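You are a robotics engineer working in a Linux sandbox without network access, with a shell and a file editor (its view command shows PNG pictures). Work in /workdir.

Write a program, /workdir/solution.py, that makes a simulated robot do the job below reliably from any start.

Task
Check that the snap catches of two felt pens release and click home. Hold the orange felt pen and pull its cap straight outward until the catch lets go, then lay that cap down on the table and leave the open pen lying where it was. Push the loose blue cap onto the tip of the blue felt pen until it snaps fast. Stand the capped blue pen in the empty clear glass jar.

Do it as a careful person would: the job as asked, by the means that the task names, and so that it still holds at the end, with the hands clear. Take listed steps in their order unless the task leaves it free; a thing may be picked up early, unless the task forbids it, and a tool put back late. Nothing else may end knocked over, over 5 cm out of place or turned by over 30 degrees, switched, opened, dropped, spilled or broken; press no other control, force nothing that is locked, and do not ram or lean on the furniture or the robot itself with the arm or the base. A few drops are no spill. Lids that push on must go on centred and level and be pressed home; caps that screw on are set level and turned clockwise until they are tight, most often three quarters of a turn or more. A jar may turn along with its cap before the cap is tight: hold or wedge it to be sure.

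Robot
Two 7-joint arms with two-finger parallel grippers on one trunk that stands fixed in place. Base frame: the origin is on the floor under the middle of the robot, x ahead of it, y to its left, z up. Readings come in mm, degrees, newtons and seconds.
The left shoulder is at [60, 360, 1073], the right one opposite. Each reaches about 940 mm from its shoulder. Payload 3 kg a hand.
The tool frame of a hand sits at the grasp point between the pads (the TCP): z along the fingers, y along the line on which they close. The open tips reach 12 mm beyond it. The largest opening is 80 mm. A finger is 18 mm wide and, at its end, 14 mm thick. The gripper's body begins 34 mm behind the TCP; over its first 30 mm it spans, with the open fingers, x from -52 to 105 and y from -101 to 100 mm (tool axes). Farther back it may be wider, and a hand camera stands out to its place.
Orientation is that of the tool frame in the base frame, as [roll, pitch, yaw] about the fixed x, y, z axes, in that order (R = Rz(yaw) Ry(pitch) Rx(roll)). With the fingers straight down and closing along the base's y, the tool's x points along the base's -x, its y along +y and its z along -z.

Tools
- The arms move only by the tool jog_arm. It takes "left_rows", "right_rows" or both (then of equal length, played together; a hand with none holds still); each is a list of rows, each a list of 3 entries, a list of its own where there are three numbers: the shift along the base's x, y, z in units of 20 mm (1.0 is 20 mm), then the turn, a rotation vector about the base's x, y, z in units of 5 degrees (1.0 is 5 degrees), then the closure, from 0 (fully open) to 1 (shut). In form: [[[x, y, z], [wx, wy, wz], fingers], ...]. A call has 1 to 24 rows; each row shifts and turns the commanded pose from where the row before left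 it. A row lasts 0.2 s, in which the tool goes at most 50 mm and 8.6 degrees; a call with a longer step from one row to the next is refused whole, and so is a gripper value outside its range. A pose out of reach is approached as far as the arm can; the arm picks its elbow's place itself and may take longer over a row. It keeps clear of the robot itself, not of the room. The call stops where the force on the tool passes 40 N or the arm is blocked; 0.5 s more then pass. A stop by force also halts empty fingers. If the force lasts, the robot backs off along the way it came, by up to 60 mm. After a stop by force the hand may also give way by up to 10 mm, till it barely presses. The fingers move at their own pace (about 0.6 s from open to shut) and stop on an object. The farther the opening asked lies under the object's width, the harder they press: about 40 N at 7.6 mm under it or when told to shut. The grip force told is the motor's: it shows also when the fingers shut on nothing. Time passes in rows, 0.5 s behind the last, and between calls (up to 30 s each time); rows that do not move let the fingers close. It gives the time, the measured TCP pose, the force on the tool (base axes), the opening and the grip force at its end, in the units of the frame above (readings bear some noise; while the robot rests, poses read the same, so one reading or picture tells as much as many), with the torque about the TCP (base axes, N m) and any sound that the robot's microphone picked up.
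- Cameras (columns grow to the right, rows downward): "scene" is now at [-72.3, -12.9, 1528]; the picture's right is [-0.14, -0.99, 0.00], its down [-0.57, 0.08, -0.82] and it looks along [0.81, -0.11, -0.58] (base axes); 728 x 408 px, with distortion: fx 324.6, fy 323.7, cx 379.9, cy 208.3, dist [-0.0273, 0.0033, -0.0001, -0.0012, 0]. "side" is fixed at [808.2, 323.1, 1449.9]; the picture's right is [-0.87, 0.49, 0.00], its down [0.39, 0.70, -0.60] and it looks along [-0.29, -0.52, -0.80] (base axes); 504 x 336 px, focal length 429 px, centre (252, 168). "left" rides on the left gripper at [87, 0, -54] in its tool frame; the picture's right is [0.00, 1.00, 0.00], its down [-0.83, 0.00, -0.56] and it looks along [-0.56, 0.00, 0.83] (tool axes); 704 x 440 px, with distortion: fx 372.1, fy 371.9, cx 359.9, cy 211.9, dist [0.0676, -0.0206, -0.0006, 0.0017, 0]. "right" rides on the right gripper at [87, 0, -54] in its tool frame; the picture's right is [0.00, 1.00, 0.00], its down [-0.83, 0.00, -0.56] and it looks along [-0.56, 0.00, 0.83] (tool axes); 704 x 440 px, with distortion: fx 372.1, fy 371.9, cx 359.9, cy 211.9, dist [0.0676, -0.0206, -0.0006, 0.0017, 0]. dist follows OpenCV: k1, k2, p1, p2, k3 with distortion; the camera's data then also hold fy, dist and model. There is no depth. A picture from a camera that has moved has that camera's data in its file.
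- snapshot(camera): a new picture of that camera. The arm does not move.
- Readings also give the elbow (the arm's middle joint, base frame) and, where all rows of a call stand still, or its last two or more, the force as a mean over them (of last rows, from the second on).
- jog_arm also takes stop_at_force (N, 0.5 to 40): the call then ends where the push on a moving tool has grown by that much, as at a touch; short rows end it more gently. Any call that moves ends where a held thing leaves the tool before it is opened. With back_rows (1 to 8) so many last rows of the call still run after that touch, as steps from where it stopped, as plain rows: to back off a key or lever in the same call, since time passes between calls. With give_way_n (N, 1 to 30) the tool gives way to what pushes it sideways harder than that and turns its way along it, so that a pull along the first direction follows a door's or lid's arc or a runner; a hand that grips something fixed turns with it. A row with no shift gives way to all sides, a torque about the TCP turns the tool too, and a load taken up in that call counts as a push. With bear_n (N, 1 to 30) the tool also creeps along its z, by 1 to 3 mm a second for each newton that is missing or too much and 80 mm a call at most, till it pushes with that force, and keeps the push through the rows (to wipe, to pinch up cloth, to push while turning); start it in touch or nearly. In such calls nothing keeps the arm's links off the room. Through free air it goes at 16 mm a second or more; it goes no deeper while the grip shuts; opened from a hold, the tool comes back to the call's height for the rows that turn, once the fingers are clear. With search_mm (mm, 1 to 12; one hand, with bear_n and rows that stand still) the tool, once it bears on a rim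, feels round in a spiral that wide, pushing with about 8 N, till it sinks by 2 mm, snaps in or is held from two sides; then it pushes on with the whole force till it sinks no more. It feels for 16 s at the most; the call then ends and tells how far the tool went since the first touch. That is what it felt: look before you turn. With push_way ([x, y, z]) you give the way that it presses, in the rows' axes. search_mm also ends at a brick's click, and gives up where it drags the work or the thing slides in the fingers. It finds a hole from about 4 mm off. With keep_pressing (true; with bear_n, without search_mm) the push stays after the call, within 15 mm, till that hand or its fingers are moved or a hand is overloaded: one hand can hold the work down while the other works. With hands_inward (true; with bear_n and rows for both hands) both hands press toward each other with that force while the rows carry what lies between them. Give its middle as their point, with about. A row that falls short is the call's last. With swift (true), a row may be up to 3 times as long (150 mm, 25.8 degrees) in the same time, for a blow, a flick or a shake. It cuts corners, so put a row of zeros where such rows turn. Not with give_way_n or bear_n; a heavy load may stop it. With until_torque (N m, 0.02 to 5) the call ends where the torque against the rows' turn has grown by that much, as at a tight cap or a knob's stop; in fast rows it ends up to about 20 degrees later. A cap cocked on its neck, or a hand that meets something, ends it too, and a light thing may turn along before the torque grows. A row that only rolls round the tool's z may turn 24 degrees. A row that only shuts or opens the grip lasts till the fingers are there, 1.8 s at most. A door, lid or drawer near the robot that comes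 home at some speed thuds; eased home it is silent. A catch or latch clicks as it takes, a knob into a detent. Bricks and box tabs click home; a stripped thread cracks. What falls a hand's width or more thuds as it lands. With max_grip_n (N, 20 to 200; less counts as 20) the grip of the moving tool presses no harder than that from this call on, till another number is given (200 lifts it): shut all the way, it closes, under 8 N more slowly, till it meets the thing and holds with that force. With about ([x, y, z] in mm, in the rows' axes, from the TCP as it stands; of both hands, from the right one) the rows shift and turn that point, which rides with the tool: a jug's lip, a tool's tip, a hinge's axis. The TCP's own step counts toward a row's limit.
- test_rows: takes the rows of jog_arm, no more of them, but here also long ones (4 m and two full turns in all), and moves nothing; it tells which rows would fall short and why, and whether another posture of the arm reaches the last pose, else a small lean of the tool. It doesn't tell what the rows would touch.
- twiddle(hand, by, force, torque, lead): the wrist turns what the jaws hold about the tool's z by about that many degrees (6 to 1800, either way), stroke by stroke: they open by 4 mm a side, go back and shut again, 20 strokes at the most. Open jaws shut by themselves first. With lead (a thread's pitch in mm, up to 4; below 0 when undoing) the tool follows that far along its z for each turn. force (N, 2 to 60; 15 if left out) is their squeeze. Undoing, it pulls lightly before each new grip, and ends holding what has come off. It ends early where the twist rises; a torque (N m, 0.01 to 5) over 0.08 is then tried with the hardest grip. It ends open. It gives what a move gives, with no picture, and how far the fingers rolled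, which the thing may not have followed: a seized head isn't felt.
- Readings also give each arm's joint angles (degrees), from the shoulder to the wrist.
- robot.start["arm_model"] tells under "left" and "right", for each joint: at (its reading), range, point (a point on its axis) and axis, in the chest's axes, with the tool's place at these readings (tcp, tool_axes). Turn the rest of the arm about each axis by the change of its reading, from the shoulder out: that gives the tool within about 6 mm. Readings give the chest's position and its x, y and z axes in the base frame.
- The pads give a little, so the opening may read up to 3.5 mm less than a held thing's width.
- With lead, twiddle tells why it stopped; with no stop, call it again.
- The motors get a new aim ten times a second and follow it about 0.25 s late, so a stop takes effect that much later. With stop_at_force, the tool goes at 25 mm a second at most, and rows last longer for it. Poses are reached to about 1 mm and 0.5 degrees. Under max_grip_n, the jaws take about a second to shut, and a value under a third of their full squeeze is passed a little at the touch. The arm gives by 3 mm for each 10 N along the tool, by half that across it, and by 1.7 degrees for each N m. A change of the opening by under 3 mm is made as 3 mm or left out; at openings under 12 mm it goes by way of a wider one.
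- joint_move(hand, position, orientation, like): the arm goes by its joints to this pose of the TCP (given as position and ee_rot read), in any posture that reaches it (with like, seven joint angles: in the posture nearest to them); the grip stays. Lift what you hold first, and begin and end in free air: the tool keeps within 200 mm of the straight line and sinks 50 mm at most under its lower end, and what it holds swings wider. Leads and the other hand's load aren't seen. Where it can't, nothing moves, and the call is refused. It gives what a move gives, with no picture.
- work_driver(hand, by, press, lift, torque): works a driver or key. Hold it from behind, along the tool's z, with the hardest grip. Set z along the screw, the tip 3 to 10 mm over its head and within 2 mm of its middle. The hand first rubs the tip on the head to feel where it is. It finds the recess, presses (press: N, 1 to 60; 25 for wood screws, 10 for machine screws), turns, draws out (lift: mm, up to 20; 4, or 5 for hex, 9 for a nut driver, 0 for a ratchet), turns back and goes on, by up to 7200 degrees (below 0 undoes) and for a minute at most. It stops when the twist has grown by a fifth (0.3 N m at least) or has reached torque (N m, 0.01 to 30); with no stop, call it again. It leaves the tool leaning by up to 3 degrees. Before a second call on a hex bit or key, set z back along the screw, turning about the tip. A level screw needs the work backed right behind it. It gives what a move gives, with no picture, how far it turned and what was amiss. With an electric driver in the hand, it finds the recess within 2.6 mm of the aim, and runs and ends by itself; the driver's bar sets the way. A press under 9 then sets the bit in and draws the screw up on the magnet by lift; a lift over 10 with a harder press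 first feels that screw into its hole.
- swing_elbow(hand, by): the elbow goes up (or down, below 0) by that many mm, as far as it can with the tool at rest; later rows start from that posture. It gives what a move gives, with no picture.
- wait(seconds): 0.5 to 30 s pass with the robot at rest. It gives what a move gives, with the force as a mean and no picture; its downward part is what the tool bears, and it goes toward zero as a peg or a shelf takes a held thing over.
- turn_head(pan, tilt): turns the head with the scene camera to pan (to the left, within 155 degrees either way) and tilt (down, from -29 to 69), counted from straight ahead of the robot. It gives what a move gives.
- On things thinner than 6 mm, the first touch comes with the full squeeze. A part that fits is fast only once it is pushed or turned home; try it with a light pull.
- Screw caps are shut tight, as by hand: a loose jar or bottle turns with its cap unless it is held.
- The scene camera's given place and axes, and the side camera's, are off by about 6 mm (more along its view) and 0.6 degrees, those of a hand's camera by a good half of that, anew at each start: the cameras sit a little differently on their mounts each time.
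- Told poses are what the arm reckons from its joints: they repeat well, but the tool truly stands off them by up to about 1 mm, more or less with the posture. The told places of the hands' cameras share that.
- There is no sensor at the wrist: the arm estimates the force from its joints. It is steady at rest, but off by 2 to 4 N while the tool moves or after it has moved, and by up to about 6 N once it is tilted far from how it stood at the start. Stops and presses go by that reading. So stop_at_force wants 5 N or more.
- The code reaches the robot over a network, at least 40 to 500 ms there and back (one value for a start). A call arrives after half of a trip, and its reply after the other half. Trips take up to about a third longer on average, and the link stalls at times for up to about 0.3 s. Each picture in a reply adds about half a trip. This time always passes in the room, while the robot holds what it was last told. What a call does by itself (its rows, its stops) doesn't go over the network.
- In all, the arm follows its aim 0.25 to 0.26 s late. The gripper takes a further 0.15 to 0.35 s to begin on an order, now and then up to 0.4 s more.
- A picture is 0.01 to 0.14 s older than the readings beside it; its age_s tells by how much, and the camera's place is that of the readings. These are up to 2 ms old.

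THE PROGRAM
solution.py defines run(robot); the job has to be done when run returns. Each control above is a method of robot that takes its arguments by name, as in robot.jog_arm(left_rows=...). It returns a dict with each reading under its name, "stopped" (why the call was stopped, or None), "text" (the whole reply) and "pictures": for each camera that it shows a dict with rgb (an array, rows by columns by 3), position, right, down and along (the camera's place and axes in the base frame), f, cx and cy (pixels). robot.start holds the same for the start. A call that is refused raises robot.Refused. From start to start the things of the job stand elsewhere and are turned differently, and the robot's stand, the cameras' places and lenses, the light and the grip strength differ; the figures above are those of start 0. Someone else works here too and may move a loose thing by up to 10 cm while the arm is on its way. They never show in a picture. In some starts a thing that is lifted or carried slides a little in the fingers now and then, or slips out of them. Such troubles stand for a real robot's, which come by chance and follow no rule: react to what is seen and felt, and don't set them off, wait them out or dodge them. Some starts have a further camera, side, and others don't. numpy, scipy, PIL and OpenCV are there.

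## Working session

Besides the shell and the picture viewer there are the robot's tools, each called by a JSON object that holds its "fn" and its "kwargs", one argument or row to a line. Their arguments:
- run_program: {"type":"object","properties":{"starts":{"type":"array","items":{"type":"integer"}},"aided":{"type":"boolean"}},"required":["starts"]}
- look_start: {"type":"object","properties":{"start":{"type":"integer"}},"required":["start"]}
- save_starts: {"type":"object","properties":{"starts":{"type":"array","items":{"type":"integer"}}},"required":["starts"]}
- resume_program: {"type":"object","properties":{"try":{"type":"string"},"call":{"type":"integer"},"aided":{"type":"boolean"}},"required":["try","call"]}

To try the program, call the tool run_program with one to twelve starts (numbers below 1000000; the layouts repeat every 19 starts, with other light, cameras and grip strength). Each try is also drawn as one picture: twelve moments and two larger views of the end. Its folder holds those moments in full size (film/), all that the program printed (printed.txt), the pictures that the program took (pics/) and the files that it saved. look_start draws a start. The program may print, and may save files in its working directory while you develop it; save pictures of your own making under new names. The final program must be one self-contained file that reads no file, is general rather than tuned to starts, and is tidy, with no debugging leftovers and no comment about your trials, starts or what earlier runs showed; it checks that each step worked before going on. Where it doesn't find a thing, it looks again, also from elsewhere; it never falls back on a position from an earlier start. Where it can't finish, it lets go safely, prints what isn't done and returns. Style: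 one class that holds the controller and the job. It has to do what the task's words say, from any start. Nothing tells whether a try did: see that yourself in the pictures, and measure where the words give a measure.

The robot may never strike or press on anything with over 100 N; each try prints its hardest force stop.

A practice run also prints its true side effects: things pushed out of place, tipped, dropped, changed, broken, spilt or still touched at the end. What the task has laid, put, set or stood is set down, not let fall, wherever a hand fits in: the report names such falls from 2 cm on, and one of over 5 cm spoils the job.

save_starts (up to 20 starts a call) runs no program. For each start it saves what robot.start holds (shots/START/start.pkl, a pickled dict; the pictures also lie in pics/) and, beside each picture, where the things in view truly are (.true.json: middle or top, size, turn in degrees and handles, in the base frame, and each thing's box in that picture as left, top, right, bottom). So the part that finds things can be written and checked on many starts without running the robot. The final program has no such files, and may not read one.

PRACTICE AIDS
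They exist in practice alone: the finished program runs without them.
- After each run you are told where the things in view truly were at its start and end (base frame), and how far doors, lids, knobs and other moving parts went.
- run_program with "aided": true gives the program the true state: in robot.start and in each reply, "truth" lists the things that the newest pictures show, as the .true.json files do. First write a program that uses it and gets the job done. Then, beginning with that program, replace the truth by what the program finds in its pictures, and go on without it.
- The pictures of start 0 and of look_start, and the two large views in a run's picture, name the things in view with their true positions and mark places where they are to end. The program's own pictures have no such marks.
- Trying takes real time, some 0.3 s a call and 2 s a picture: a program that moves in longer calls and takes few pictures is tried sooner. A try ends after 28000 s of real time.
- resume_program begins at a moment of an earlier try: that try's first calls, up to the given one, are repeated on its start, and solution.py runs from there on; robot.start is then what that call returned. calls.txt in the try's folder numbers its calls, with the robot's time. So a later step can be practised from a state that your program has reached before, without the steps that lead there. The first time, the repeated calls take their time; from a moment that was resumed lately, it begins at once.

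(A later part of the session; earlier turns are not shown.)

```bash
cd /workdir; cat src/f_job.py; cat src/z_dev.py; cat build.sh
```

```text
    # ------------------------------------------------------------------ the job

    def pull_cap_off(self):
        """One hand holds the orange pen's barrel and one its cap; the second draws straight away."""
        pen, cap = self.things["orange pen"], self.things["orange cap"]
        hand = self.fetch(pen)
        first, second, way = (cap, pen, -1.0) if pen.hold[2, 3] > 0 else (pen, cap, 1.0)
        hold = self.join_hands(hand, "side" if second is cap else "barrel",
                               None if second is cap else self.home_poses(), 60 * way)
        axis, self.sounds = way * self.held_pose(hand)[:3, 2], ""
        first.hold, second.hold, pen.shape = pen.hold, hold, "open"
        self.load = {hand: first, OTHER[hand]: second}
        try:
            self.shift(OTHER[hand], 40 * axis, pace=2.5)
        except RuntimeError:
            if "pop" not in self.sounds:
                self.unite(pen, cap, first)
            raise
        self.shift(OTHER[hand], 20 * axis, pace=10)

    def home_poses(self):
        """The orange pen's own place, then places close by."""
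        side, ahead = combinations(outward(16, 8), outward(24, 8))
        poses = self.home @ pose_of(position=np.column_stack([0 * side, side, ahead]))
        poses[:, 2, 3] = self.table + 7
        return poses, (side ** 2 + ahead ** 2) / 60

    def lay_orange_parts(self):
        pen, cap = self.things["orange pen"], self.things["orange cap"]
        for thing in sorted((cap, pen), key=lambda each: not self.holder(each)):
            if not thing.placed:
                goals = (self.home_poses() if thing is pen
                         else self.free_spots(cap, carry(self.home, -32 * UP)[0]))
                hand = self.fetch(thing, goals)
                if thing is pen and not self.can_place(hand, pen.hold, goals):
                    self.regrip(pen, HANDS, goals)
                self.put_down(self.holder(thing), goals)
                thing.placed = True

    def jar_poses(self):
        """Poses of the capped pen standing in the jar, upright or nearly, with their costs."""
        jar = self.things["jar"]
        if not jar.found:
            raise RuntimeError("the jar was not found")
        roll, tilt = combinations(range(0, 360, 10), (0, -12, 12))
        turned = pose_of(turn(UP, roll) @ turn((0, 1, 0), tilt))
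        return (jar.pose @ along(JAR_HEIGHT / 2) @ turned
                @ along(JAR_FLOOR - PEN_END - JAR_HEIGHT / 2)), 5.0 * (tilt != 0)

    def suits_jar(self, hand):
        """Whether a hand holds the blue cap end-on and can stand the pen in the jar like that."""
        hold = self.load[hand].hold
        return hold[2, 2] < -0.57 and hold[2, 3] > 0 and self.can_place(hand, hold, self.jar_poses())

    def take_blue_parts(self):
        """Gets the pen into one hand and the cap into the other; returns the hand with the pen."""
        pen, cap = self.things["blue pen"], self.things["blue cap"]
        goals = self.jar_poses() if self.things["jar"].found else None
        if not self.holder(pen):
            direct = {hand: self.grasp_cost(hand, pen) for hand in HANDS}
            hand = min(HANDS, key=lambda each: self.grasp_cost(OTHER[each], cap, goals)
                       + min(direct[each], direct[OTHER[each]] + 10))
            self.pick(hand if np.isfinite(direct[hand]) else OTHER[hand], pen)
            if self.holder(pen) != hand:
                self.regrip(pen, [hand])
        if not self.holder(cap) and (self.capping_costs(pen.hold) >= HOPELESS
                                     or self.grasp_cost(OTHER[self.holder(pen)], cap) >= HOPELESS):
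            self.regrip(pen, [OTHER[self.holder(pen)]])
        self.fetch(cap, goals)
        return self.holder(pen)

    def push_cap_on(self):
        pen, cap = self.things["blue pen"], self.things["blue cap"]
        hand = self.take_blue_parts()
        other = OTHER[hand]
        tools = pose_of(turn(UP, np.arange(0, 360, 10))) @ cap.hold
        paths = along([TIP_END + 30, TIP_END, 15.0, -3.0]) @ tools[:, None]
        parting = shifted(tools[:, None], np.outer((30, 60), pen.hold[:3, 2]))
        self.meet(hand, paths, np.zeros(len(tools)), parting)
        self.inspect_load(hand)
        for gap in (TIP_END + 10, TIP_END + 2):
            view = self.look(other)
            self.inspect_load(other, view)
            target, mouth = self.sight(other, view), self.held_pose(other)
            aligned = pose_of(swing(mouth[:3, 2], target[:3, 2]) @ mouth[:3, :3], target[:3, 3])
            self.move(other, aligned @ along(gap) @ cap.hold, pace=8)
        keeper = cap if self.things["jar"].found and self.suits_jar(other) else pen
        try:
            self.press_home(other, aligned)
        finally:
            if "snap" in self.sounds:
                self.unite(pen, cap, keeper)
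        if pen.shape == "open":
            self.shift(other, (TIP_END + 30) * aligned[:3, 2], pace=4)
            raise RuntimeError("the blue cap did not snap on")
        self.let_go(OTHER[self.holder(pen)])

    def press_home(self, hand, seat):
        """Pushes the cap on in short steps, giving way to the sides, till it snaps; then eases off."""
        def felt():
            return np.subtract(self.reading[f"{hand}_contact_force"],
                               self.reading[f"{OTHER[hand]}_contact_force"]) / 2

        axis, unloaded, self.sounds = seat[:3, 2], felt(), ""
        self.move(hand, seat @ along(5.0) @ self.load[hand].hold, pace=2.5, stop_at_force=TOUCH + 2)
        while "snap" not in self.sounds:
            force, gap = felt() - unloaded, (self.held_pose(hand) - seat)[:3, 3] @ axis
            if not -22 < gap < TIP_END - 8 or force @ axis > (PRESS_LIMIT if gap < 4 else 18):
                break
            self.shift(hand, 0.12 * across(force, axis) - (4.0 if force @ axis < 15 else 2.5) * axis,
                       pace=1.5)
        for _ in range(4):
            push = (felt() - unloaded) @ axis
            if push > 3:
                self.shift(hand, 0.6 * push * axis, pace=3)

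    def stand_in_jar(self):
        pen, jar = self.things["blue pen"], self.things["jar"]
        for _ in range(4):
            hand = self.fetch(pen)
            if self.suits_jar(hand):
                break
            if pen.hold[2, 3] > 0:
                self.hand_over(pen, "barrel")
            elif self.can_place(OTHER[hand], self.holds("end")[0], self.jar_poses()):
                self.hand_over(pen, "end", self.jar_poses())
            else:
                self.regrip(pen, [OTHER[hand]])
        hand = self.holder(pen)
        self.inspect_load(hand)
        heights = (JAR_HEIGHT + 25, JAR_HEIGHT / 2, 0.0)
        stand = np.linalg.inv(jar.pose) @ self.approach(hand, self.jar_poses(), heights)
        for height in (JAR_HEIGHT + 10, JAR_HEIGHT - 25, 20.0, 10.0):
            view = self.look(hand)
            self.inspect_load(hand, view)
            if (self.likeness(view, jar, jar.pose)[1] > 0.35 and not self.is_there(view, jar)
                    or self.move(hand, jar.pose @ along(height) @ stand @ pen.hold, pace=5,
                                 stop_at_force=TOUCH)):
                self.shift(hand, (JAR_HEIGHT + 15 - height) * UP, pace=10)
                raise RuntimeError("the jar is not where it was")
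        self.lower(hand, jar.pose @ stand)
        pen.placed = True

    def check_result(self):
        """Lifts the hands clear and looks whether the pens and the orange cap are where they belong."""
        pen, cap = self.things["orange pen"], self.things["orange cap"]
        laid = pen.pose
        self.survey([pen, cap, self.things["blue pen"]])
        errors = [leg(pose @ along(-32.0), pen.pose @ along(-32.0)) for pose in (laid, self.home)]
        pen.placed = pen.found and all(np.linalg.norm(error[:2]) < limit and abs(error[5]) < 15
                                       for error, limit in zip(errors, (18, 38)))
        cap.placed = cap.found
        if self.undone():
            raise RuntimeError("not everything is where it belongs")

    def undone(self):
        orange, blue = self.things["orange pen"], self.things["blue pen"]
        steps = {"pulling the orange cap off": orange.shape == "open",
                 "laying the orange cap down": self.things["orange cap"].placed,
                 "laying the orange pen back": orange.placed,
                 "snapping the blue cap on": blue.shape == "capped",
                 "standing the blue pen in the jar": blue.placed}
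        return [step for step, done in steps.items() if not done]

    def work(self):
        """Does what is left of the job, in its order."""
        if self.middle is None:
            self.find_table()
        self.survey([thing for thing in self.resting() if not thing.placed])
        if self.things["orange pen"].shape == "capped":
            self.pull_cap_off()
        self.lay_orange_parts()
        if self.things["blue pen"].shape == "open":
            self.push_cap_on()
        if not self.things["blue pen"].placed:
            self.stand_in_jar()
        self.check_result()

    def recover(self, afresh):
        """Opens and withdraws the empty hands; to start afresh, the others lay their loads down."""
        for hand in HANDS:
            if not self.load[hand] and self.opening(hand) < READY_OPENING + 5:
                self.let_go(hand, 45.0)
        if self.stuck and self.middle is not None:
            with contextlib.suppress(RuntimeError):
                self.disentangle(self.stuck)
        self.stuck = None
        for hand in HANDS:
            if afresh and self.load[hand]:
                self.unload(hand)

    def give_up(self):
        """Leaves what the hands still hold on the table, by feel if need be, and lifts them."""
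        with contextlib.suppress(RuntimeError):
            self.recover(afresh=True)
        for hand in HANDS:
            with contextlib.suppress(RuntimeError):
                if self.load[hand]:
                    drop = self.pose[hand][2, 3] - self.table
                    self.shift(hand, -drop * UP, pace=5, stop_at_force=TOUCH)
                    self.let_go(hand)
                self.shift(hand, max(self.table + 150 - self.pose[hand][2, 3], 0) * UP)

    def run(self):
        setbacks = []
        while len(setbacks) < SETBACKS:
            try:
                if setbacks:
                    self.recover(afresh=setbacks.count(setbacks[-1]) % 3 == 0)
                self.work()
                print("The job is done.")
                return
            except RuntimeError as setback:
                print(f"Setback: {setback}.")
                setbacks.append(self.undone())
        self.give_up()
        print(f"Not done: {'; '.join(self.undone()) or 'the last check'}.")


def run(robot):
    PenJob(robot).run()


# ---- development diagnostics
import time as _time, pickle as _pickle, traceback as _tb
_T0=_time.process_time()
import builtins as _b
def print(*a):
    with open('log.txt','a') as f: _b.print(*a,file=f)
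    if not a[0].startswith('['): _b.print(*a)
def _say(self,*a): print(f"[{self.reading['clock']:6.1f} #{getattr(self,'ncall',0)} cpu{_time.process_time()-_T0:5.0f}]",*a)
def _wrap(name,after=None,before=None):
    f=getattr(PenJob,name)
    def g(self,*a,**k):
        if before: before(self,*a,**k)
        r=f(self,*a,**k)
        if after: after(self,r,*a,**k)
        return r
    setattr(PenJob,name,g)
def _nm(a): return [x.name if hasattr(x,'name') else x for x in a if isinstance(x,(str,SimpleNamespace)) and not hasattr(x,'rays')]
for _n in ('find_table','survey','pick','put_down','hand_over','regrip','unload','check_result','give_up','pull_cap_off','push_cap_on','stand_in_jar','meet','recover','lower','disentangle'):
    _wrap(_n,before=lambda self,*a,_n=_n,**k:_say(self,'>>',_n,*_nm(a)))
def _truth(self,thing,pose):
    T=getattr(self,'truth',None)
    c=carry(pose,{'jar':JAR_HEIGHT/2,'cap':19.5}.get(thing.shape,-31.7)*UP)[0]
    s=f"at {c.round(1)} ax {pose[:3,2].round(2)}"
    if T:
        L=[t for t in T if ('felt' in t['name'] or 'jar' in t['name']) and 'centre' in t]
        if thing.shape=='jar':
            L=[t for t in T if 'top' in t]
            if L: s+=f" err {(pose[:3,3]-np.array(L[0]['top'])+[0,0,4]).round(1)}"
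        elif L:
            t=min(L,key=lambda t:np.linalg.norm(np.array(t['centre'])-c)); s+=f" err {(c-t['centre']).round(1)} ({t['name']} tilt {t.get('tilt')} own {np.degrees(np.arccos(pose[2,2])):.1f})"
    return s
def _look(self,hand):
    o=self.robot.snapshot(camera=hand); self.truth=o.get('truth'); self.ncall=getattr(self,'ncall',0)+1
    v=self.view_of(hand,o['pictures'][hand])
    _pickle.dump(dict(hand=hand,pic={k:x for k,x in o['pictures'][hand].items() if k!='rgb'},reading={k:x for k,x in self.reading.items() if k not in('pictures','truth')},
      state={k:getattr(self,k) for k in('pose','mount','load','table','middle','home','things')},truth=self.truth),open(f'look{self.ncall:03d}.pkl','wb'))
    return v
PenJob.look=_look
def _cmd(self,r,control,**k):
    self.ncall=getattr(self,'ncall',0)+1
    if r.get('stopped') or r.get('heard'): _say(self,'   stopped',r.get('stopped'),'heard',r.get('heard'))
    if 'left_position' not in r and 'every row' not in r['text']: _say(self,'   test',list(k),r['text'][:260].replace('\n',' '))
_wrap('command',_cmd)
_wrap('is_there',lambda self,r,v,t:_say(self,'   there',r,t.name,_truth(self,t,t.pose),'table',round(self.table,1)))
_wrap('detect',lambda self,r,v,t,*a:_say(self,'   detect',t.name,round(r[0],2),_truth(self,t,r[1]) if r[1] is not None else ''))
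def _il(self,r,h,v=None):
    t=self.load[h]; g=leg(np.linalg.inv(self._h0),np.linalg.inv(t.hold))
    _say(self,'   inspect',h,t.name,f'sup {r:.2f} change',g.round(1),_truth(self,t,self.held_pose(h)))
_wrap('inspect_load',_il,lambda self,h,v=None:setattr(self,'_h0',self.load[h].hold))
_wrap('sight',lambda self,r,h,v:_say(self,'   sight',h,leg(self.held_pose(OTHER[h]),r).round(1),_truth(self,self.load[OTHER[h]],r)))
def _tr(self,r,h,paths,costs,purpose):
    w=self.wrist(h,self.pose[h]); z=self.pose[h][:3,2]
    _say(self,'   travel',h,purpose,f'cost {costs[r]:.1f} (min {costs.min():.1f})',self.pose[h][:3,3].round(),'z',z.round(2),'x',self.pose[h][:3,0].round(2),f'd {w[0]:.0f} bend {w[1]:.0f} q7 {w[2]-45:.0f}','q',np.round(self.reading[h+'_joint angles']).astype(int))
_wrap('travel',_tr)
_wrap('seize',lambda self,r,h,t,p:_say(self,'   seized',h,self.opening(h),self.reading[h+'_gripper_force'],'off',leg(p,self.pose[h]).round(1)))
def _sh(self,r,h,s,**k):
    if k.get('pace',40)<=3: _say(self,'   shift',round(np.linalg.norm(s),1),self.reading['left_contact_force'],self.reading['right_contact_force'])
_wrap('shift',_sh)
_wrap('let_go',before=lambda self,h,*a:_say(self,'   let go',h,self.pose[h][:3,3].round(1),self.reading[h+'_contact_force'],self.held_pose(h)[:3,3].round(1) if self.load[h] else ''))
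np.set_printoptions(suppress=True,linewidth=200)
SETBACKS = 7
_wrap('stands_in_jar',lambda self,r,v,t:_say(self,'   in jar',r,_truth(self,t,t.pose)))
#!/bin/bash
cd /workdir
cat src/a_head.py src/b_init.py src/c_see.py src/d_move.py src/e_hands.py src/f_job.py > clean.py
if [ "$1" = dev ]; then cat clean.py src/z_dev.py > solution.py; else cp clean.py solution.py; fi
python3 -c "import solution" && wc -l solution.py
```

```bash
cd /workdir; cat src/c_see.py
```

```text
    # ------------------------------------------------------------------ pictures

    def view_of(self, hand, picture):
        """A hand camera's picture, with its corrected pose, its tones and what the hands hide."""
        axes = np.column_stack([picture["right"], picture["down"], picture["along"]])
        told = pose_of(Rotation.from_matrix(axes).as_matrix(), picture["position"])
        self.pose[hand] = told @ np.linalg.inv(MOUNT)
        rgb = cv2.GaussianBlur(np.asarray(picture["rgb"], np.float32), (0, 0), 0.8)
        red, _, blue = np.moveaxis(rgb, -1, 0)
        view = SimpleNamespace(
            pose=self.pose[hand] @ self.mount[hand], size=np.array(rgb.shape[1::-1]),
            focus=np.array([picture["f"], picture.get("fy", picture["f"])]),
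            centre=np.array([picture["cx"], picture["cy"]]),
            dist=np.asarray(picture.get("dist", np.zeros(5)), float),
            tones=np.stack([blue - 1.3 * red, red - blue, rgb.min(axis=2)]), level=blue + red + 25.0)
        view.eye = view.pose[:3, 3]
        pixels = np.stack(np.meshgrid(*(np.arange(0, n, GRID) for n in view.size)), axis=-1)
        flat = ((pixels - view.centre) / view.focus).reshape(-1, 1, 2)
        flat = cv2.undistortPoints(flat, np.eye(3), view.dist).reshape(pixels.shape)
        view.rays = unit(np.dstack([flat, np.ones(flat.shape[:2])])) @ view.pose[:3, :3].T
        view.free = np.full(flat.shape[:2], np.inf)
        for each in HANDS:
            to_tool = np.linalg.inv(self.pose[each])
            eye, rays = carry(to_tool, view.eye)[0], view.rays @ to_tool[:3, :3].T + 1e-9
            for low, high in self.boxes(self.opening(each))[int(each == hand):]:
                first, second = (low - eye) / rays, (high - eye) / rays
                enter = np.minimum(first, second).max(axis=-1)
                hit = (enter > 0) & (enter < np.maximum(first, second).min(axis=-1))
                view.free[hit] = np.minimum(view.free[hit], enter[hit])
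            for sphere in self.cargo(each):  # a load hides only what lies well behind it
                depth = rays @ (sphere[:3] - eye)
                hit = (depth > 0) & (np.sum((sphere[:3] - eye) ** 2) - depth ** 2 < sphere[3] ** 2)
                view.free[hit] = np.minimum(view.free[hit], depth[hit] + 45)
        view.free = minimum_filter(view.free, 3)
        return view

    def look(self, hand):
        return self.view_of(hand, self.robot.snapshot(camera=hand)["pictures"][hand])

    @staticmethod
    def project(view, points):
        local = (points - view.pose[:3, 3]) @ view.pose[:3, :3]
        depth = np.maximum(local[..., 2], 0.01)
        x, y = np.clip(local[..., 0] / depth, -3, 3), np.clip(local[..., 1] / depth, -3, 3)
        k1, k2, p1, p2, k3 = view.dist
        square = np.minimum(x * x + y * y, 2.5)
        gain = 1 + square * (k1 + square * (k2 + square * k3))
        return view.centre + view.focus * np.stack(
            [x * gain + 2 * p1 * x * y + p2 * (square + 2 * x * x),
             y * gain + p1 * (square + 2 * y * y) + 2 * p2 * x * y], axis=-1)

    def locate(self, view, points):
        """The rows and columns of points, and whether they are in plain sight."""
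        pixels = np.rint(self.project(view, points)).astype(int)
        inside = np.all((pixels >= 2) & (pixels < view.size - 2), axis=-1)
        columns, rows = np.moveaxis(np.clip(pixels, 0, view.size - 1), -1, 0)
        distance = np.linalg.norm(points - view.eye, axis=-1)
        return rows, columns, inside & (distance < view.free[rows // GRID, columns // GRID] + 2)

    @staticmethod
    def on_plane(view, height, mask=True):
        """Where the chosen rays of a picture's grid meet a level plane."""
        rays = view.rays[mask & (view.rays[..., 2] < -0.35)]
        return view.eye + rays * (height - view.eye[2]) / rays[:, 2:]

    # ------------------------------------------------------------------ fitting models to pictures

    @staticmethod
    def radius(shape, places):
        """A shape's radius at places along its axis, and whether it is coloured there."""
        table = np.array(SHAPES[shape], float)
        index = np.minimum(np.searchsorted(table[:, 1], places), len(table) - 1)
        start, end, first, last, coloured = table[index].T
        return first + (last - first) * (places - start) / (end - start), coloured > 0

    def outline(self, thing, eye):
        """Edge samples of a thing in its own frame: points, tangents, outward ways and tones."""
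        marks = []

        def ring(place, radius, angles, outward, tone):
            radial = turn(UP, np.degrees(np.arctan2(eye[1], eye[0])) + np.array(angles))[..., 0]
            marks.extend((place * UP + radius * way, np.cross(UP, way), outward(way), tone)
                         for way in radial)

        if thing.shape == "jar":
            ring(JAR_HEIGHT, JAR_OUTER, range(0, 360, 12), lambda way: way, TONES["white"])
            ring(JAR_HEIGHT, JAR_INNER, range(0, 360, 12), lambda way: -way, TONES["white"])
            return [np.array(column) for column in zip(*marks)]
        stretches = SHAPES[thing.shape]
        tones = [TONES[thing.colour if stretch[4] else "white"] for stretch in stretches]
        distance = np.hypot(eye[0], eye[1])
        for (start, end, first, last, _), tone in zip(stretches, tones):
            count = max(2, int((end - start) / 6))
            for share in (np.arange(count) + 0.5) / count:
                radius = first + share * (last - first)
                graze = np.degrees(np.arccos(min(radius / distance, 0.7)))
                ring(start + share * (end - start), radius, (-graze, graze), lambda way: way, tone)
        near = np.linspace(-40, 40, 7)
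        for before, after in zip(stretches, stretches[1:]):
            if before[4] != after[4]:
                ring(after[0], after[2] if eye[2] > after[0] else before[3], near,
                     lambda way: UP if before[4] else -UP, TONES[thing.colour])
        for place, radius, sign, tone in ((stretches[0][0], stretches[0][2], -1, tones[0]),
                                          (stretches[-1][1], stretches[-1][3], 1, tones[-1])):
            if radius > 2:
                facing = sign * (eye[2] - place) > 0
                ring(place, radius, 1.5 * near + 180 * facing, lambda way: way + sign * UP, tone)
        return [np.array(column) for column in zip(*marks)]

    def edges(self, view, pose, marks, reach):
        """Searches across each sample for its edge: pixels, normals, offsets and weights."""
        points, tangents, outwards, tones = marks
        pixels = self.project(view, carry(pose, points))
        normals = unit(self.project(view, carry(pose, points + 0.01 * tangents)) - pixels)
        normals = normals[:, ::-1] * (1, -1)
        ways = self.project(view, carry(pose, points + 0.1 * outwards)) - pixels
        normals *= np.where(np.sum(normals * ways, axis=1) < 0, -1, 1)[:, None]
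        steps = np.arange(-reach - 1.5, reach + 1.6, 0.5)
        line = pixels[:, None] + steps[:, None] * normals[:, None]
        layers = np.broadcast_to(tones[:, None], line.shape[:2])
        profile = map_coordinates(view.tones, [layers, line[..., 1], line[..., 0]], order=1,
                                  mode="nearest")
        drop, steps = profile[:, :-4] - profile[:, 4:], steps[2:-2]
        best = np.argmax((drop * (1 - 0.4 * (steps / reach) ** 2))[:, 1:-1], axis=1) + 1
        before, peak, after = (drop[np.arange(len(best)), best + k] for k in (-1, 0, 1))
        fraction = np.clip(0.5 * (before - after) / np.minimum(before - 2 * peak + after, -1e-6), -1, 1)
        return pixels, normals, steps[best] + 0.5 * fraction, np.clip((peak - 4) / 14, 0, 1)

    def fit(self, views, marks_from, pose, spread, reach=4.0, pivot=0.0):
        """Moves a pose till its model's edges lie on those in the pictures.

        spread: how far it may go along its x, y and z, and turn about its x and y through the
        pivot on its axis. Returns the pose and the share of visible samples that met an edge.
        """
        def moved(change):
            rotation = Rotation.from_rotvec([change[3], change[4], 0], degrees=True).as_matrix()
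            return pose @ along(pivot) @ pose_of(rotation, change[:3]) @ along(-pivot)

        change, prior = np.zeros(5), np.diag(4.0 / np.square(spread))
        for share in (1.0, 0.7, 0.4, 0.2, 0.0):
            now, parts = moved(change), []
            for view in views:
                marks, seen = marks_from(view, now)
                scale = view.focus[0] / np.linalg.norm(now[:3, 3] - view.eye)
                width = 2.5 + share * reach * scale
                pixels, normals, offsets, weights = self.edges(view, now, marks, width)
                slopes = np.column_stack([
                    np.sum((self.project(view, carry(moved(change + step), marks[0])) - pixels)
                           * normals, axis=1) / 0.05 for step in 0.05 * np.eye(5)])
                parts.append(np.column_stack([slopes, offsets, weights,
                                              np.full(len(seen), 0.3 * width)])[seen])
            rows = np.vstack(parts)
            if len(rows) < 8:
                return pose, 0.0
            slopes, (offsets, weights, tolerance), step = rows[:, :5], rows[:, 5:].T, np.zeros(5)
            for _ in range(6):
                trust = weights / (1 + ((offsets - slopes @ step) / tolerance) ** 2)
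                step = np.linalg.solve(slopes.T @ (slopes * trust[:, None]) + prior,
                                       slopes.T @ (trust * offsets) - prior @ change)
            change += step
        met = (np.abs(offsets - slopes @ step) < 1.6) & (weights > 0.3)
        return moved(change), met.sum() / max(len(met), 18)

    def refine(self, views, thing, pose, spread, reach=4.0, pivot=0.0):
        def marks_from(view, now):
            marks = self.outline(thing, carry(np.linalg.inv(now), view.eye)[0])
            return marks, self.locate(view, carry(now, marks[0]))[2]

        return self.fit(views, marks_from, pose, spread, reach, pivot)

    def calibrate(self, hand, view):
        """Finds where the camera sits on the hand from the edges of the fingers in its picture."""
        half = np.array([0, self.opening(hand) / 2, 0])
        samples = [((point + half) * mirror, np.subtract(end, start) * mirror, dark * mirror,
                    TONES["white"])
                   for mirror in np.array([(1, 1, 1), (1, -1, 1)])
                   for start, end, dark, count in FINGER_EDGES
                   for point in np.linspace(start, end, count)]
        marks = [np.array(column) for column in zip(*samples)]
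        tool = view.pose @ np.linalg.inv(MOUNT)
        normals = self.edges(view, tool, marks, 1.0)[1]
        steps = np.arange(-12, 12.1, 0.7)
        shifts = combinations(steps, steps, steps[::2]).T @ view.pose[:3, :3].T
        pixels = self.project(view, carry(tool, marks[0]) + shifts[:, None])
        shade = np.log(view.tones[TONES["white"]] + 15)
        light, dark = (map_coordinates(shade, (pixels + side * normals).T[::-1], order=0,
                                       mode="nearest") for side in (-2.5, 2.5))
        tool = shifted(tool, shifts[np.argmax(np.tanh((light - dark) / 0.4).mean(axis=0))])
        tool, support = self.fit([view], lambda *_: (marks, np.ones(len(samples), bool)), tool,
                                 (5, 5, 5, 0.01, 0.01), reach=0.5)
        if support > 0.6:
            self.mount[hand] = np.linalg.inv(tool) @ view.pose
        return support > 0.6

    def likeness(self, view, thing, poses):
        """How well a thing at each pose explains the picture (0 to 1), and the share in sight."""
        if thing.shape == "jar":
            ring = turn(UP, np.arange(0, 360, 12))[..., 0]
            middle = (JAR_OUTER + JAR_INNER) / 2
            found = [self.locate(view, carry(poses, JAR_HEIGHT * UP + radius * ring))
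                     for radius in (middle, middle - 6, middle + 6)]
            rim, inner, outer = (view.tones[TONES["white"], rows, columns]
                                 for rows, columns, _ in found)
            scores = np.clip((rim - np.maximum(inner, outer)) / 25, 0, 1)
            seen = found[0][2] & found[2][2]
            seen &= unit(view.eye - carry(poses, JAR_HEIGHT * UP))[..., 2] > 0.42
            return (scores * seen).sum(axis=-1) / np.maximum(seen.sum(axis=-1), 1), seen.mean(axis=-1)
        places = np.array(PROBES[thing.shape], float)
        radii, coloured = self.radius(thing.shape, places)
        colour = TONES[thing.colour]
        tones, radii = np.where(coloured, colour, TONES["white"]), radii[:, None]
        axes, points = poses[..., None, :3, 2], carry(poses, np.outer(places, UP))
        sight = unit(view.eye - points)
        sideways = unit(np.cross(axes, sight))
        toward = across(sight, axes)  # a cap may be seen end-on, where only its middle is safe to probe
        tops = points + radii * (toward if thing.shape == "cap" else unit(toward))
        lines = [self.locate(view, tops + share * radii * sideways) for share in (0, -0.5, 0.5)]
        purities = [np.clip((view.tones[colour, rows, columns] / view.level[rows, columns] - 0.08) / 0.15, 0, 1)
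                    for rows, columns, _ in lines]
        purity = np.where(coloured, np.max(purities, axis=0), purities[0])  # a glint may pale one line
        inside, seen = view.tones[(tones, *lines[0][:2])], lines[0][2]
        flanks = [view.tones[(tones, *self.locate(view, points + sign * (radii + 4.5) * sideways)[:2])]
                  for sign in (1, -1)]
        scores = np.clip((inside - np.maximum(*flanks)) / 25, 0, 1)
        scores *= np.where(coloured, purity, 1 - purity)
        scores = (scores * seen).sum(axis=-1) / np.maximum(seen.sum(axis=-1), 1)
        stretches = SHAPES[thing.shape]
        for index, end in ((0, stretches[0][0]), (-1, stretches[-1][1])):
            way = unit(across(axes[..., 0, :] * np.sign(end - places[index]), sight[..., index, :]))
            beyond = carry(poses, end * UP)[..., 0, :] + way * (radii[index] + 4.5)
            end_rows, end_columns, end_seen = self.locate(view, beyond)
            drop = inside[..., index] - view.tones[tones[index], end_rows, end_columns]
            scores *= np.where(end_seen & seen[..., index], np.clip(0.6 + drop / 60, 0.6, 1), 1)
        painted = np.where(seen & coloured, 0.5 + 0.5 * purity, 1).min(axis=-1)
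        return scores * painted, seen.mean(axis=-1)

    # ------------------------------------------------------------------ finding things

    def guesses(self, view, thing, table):
        """Poses on a table of that height at which the picture might show the thing."""
        if thing.shape == "jar":
            return pose_of(position=self.on_plane(view, table + JAR_HEIGHT) - JAR_HEIGHT * UP)
        paint = view.tones[TONES[thing.colour], ::GRID, ::GRID]
        seeds = ((paint > 0.18 * view.level[::GRID, ::GRID])
                 & (paint > minimum_filter(paint, 9) + 30))
        if thing.shape != "cap":
            white = view.tones[TONES["white"], ::GRID, ::GRID]
            seeds &= -minimum_filter(-white, 7) > white + 25
            points = self.on_plane(view, table + 14, seeds) - 7 * UP
            return (lying(points[:, None], np.arange(0, 360, 5)) @ along(68.0)).reshape(-1, 4, 4)
        points = self.on_plane(view, table + 8, seeds)
        flat = lying(points[:, None], np.arange(0, 180, 15)).reshape(-1, 4, 4)
        upright = pose_of(position=self.on_plane(view, table + CAP_LENGTH / 2, seeds))
        return np.concatenate([flat, upright]) @ along(-CAP_LENGTH / 2)

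    def settle(self, views, thing, pose, slack, reach=4.0):
        """Refines the pose of a thing that rests on the table; slack is the play in height."""
        if abs(pose[2, 2]) > 0.5:
            return self.refine(views, thing, pose, (8, 8, slack, 0.01, 0.01), reach)
        middle = CAP_LENGTH / 2 if thing.shape == "cap" else -30.0
        return self.refine(views, thing, pose, (slack, 8, 8, 10, 0.01), reach, middle)

    def rating(self, views, thing, pose, floor=0.4):
        """How well the pictures bear out a pose (0 to 1), allowing for each camera's own error."""
        total = weight = 0.0
        for view in views:
            if self.likeness(view, thing, pose)[1] > 0.3:
                play = 0.012 * np.linalg.norm(pose[:3, 3] - view.eye)
                own, support = self.refine([view], thing, pose, (play, play, play, 1, 1), play)
                score, seen = self.likeness(view, thing, own)
                total, weight = total + score * support * seen ** 2, weight + seen ** 2
        return total / max(weight, floor)

    def detect(self, views, thing, tables, slack):
        """The best supported pose of a thing in the pictures, with its score."""
        found = []
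        for view, table in itertools.product(views, tables):
            poses = self.guesses(view, thing, table) if view.eye[2] > table + 130 else []
            if not len(poses):
                continue
            scores, seen = self.likeness(view, thing, poses)
            scores = scores * np.minimum(1, seen / 0.8) ** 2 - self.doubts(thing, poses)
            for _ in range(6):
                if scores.max() > 0.3:
                    pose = poses[np.argmax(scores)]
                    shown = sum(np.prod(self.likeness(other, thing, pose)) for other in views)
                    found.append((scores.max() + 0.3 * shown, view, pose))
                    scores[(np.linalg.norm(poses[:, :3, 3] - pose[:3, 3], axis=1) < 20)
                           & (np.abs(poses[:, :3, 2] @ pose[:3, 2]) > 0.5)] = 0
        best = 0.0, None
        for _, view, pose in sorted(found, key=lambda entry: -entry[0])[:8]:
            pose, _ = self.settle([view], thing, pose, slack)
            score = self.rating(views, thing, pose) - self.doubts(thing, pose[None])[0]
            if score > best[0]:
                best = score, pose
        return best

    def doubts(self, thing, poses):
        """What speaks against each pose: lying far from the work or, for a cap, on a pen."""
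        doubts = np.zeros(len(poses))
        if self.middle is not None:
            distances = np.linalg.norm(poses[:, :2, 3] - self.middle[:2], axis=1)
            doubts += (np.maximum(distances - 150, 0) / 600) ** 2
        pen = self.things.get(f"{thing.colour} pen")
        if thing.shape == "cap" and pen.found and not self.holder(pen):
            centres = carry(poses, CAP_LENGTH / 2 * UP)
            doubts += np.linalg.norm(centres - self.spheres(pen, pen.pose)[:, :3], axis=-1).min(axis=1) < 12
        return doubts

    def stands_in_jar(self, views, pen):
        """Whether the pictures show a pen's cap above the jar's rim, upright or leaning."""
        disc = combinations(outward(24, 3), outward(24, 3), [0]).T
        disc = disc[np.linalg.norm(disc, axis=1) < JAR_INNER - 6]
        feet = disc[np.all(disc % 12 == 0, axis=1)][:, None] + JAR_FLOOR * UP
        axes = unit(disc + JAR_HEIGHT * UP - feet)
        normals = np.cross(UP, axes + 1e-6)
        tilts = unit(normals) * np.arccos(np.minimum(axes[..., 2:], 1))
        rotations = Rotation.from_rotvec(tilts.reshape(-1, 3)).as_matrix()
        poses = self.things["jar"].pose @ pose_of(rotations, (feet - PEN_END * axes).reshape(-1, 3))
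        cap = self.things[f"{pen.colour} cap"]
        scores = sum(np.prod(self.likeness(view, cap, poses), axis=0) for view in views)
        for pose in poses[np.argsort(-scores)[:60:10]]:
            pose, _ = self.refine(views, cap, pose, (4, 4, 4, 6, 6))
            if self.rating(views, cap, pose) > 0.5:
                pen.pose = pose
                return True
        return False

    def check_mouth(self, view, cap):
        """Makes sure that the end of a lying cap that is taken for its mouth is the darker one."""
        ring = turn(UP, np.arange(0, 360, 30))[..., 0]
        inside, rim = (np.median(view.level[self.locate(view, carry(cap.pose, radius * ring))[:2]]) - 25
                       for radius in (3.0, 6.9))
        if inside > rim * self.far_end:
            cap.pose, self.far_end = reversed_cap(cap.pose), inside / max(rim, 1.0)
            raise RuntimeError(f"the {cap.name} lies the other way round")
```

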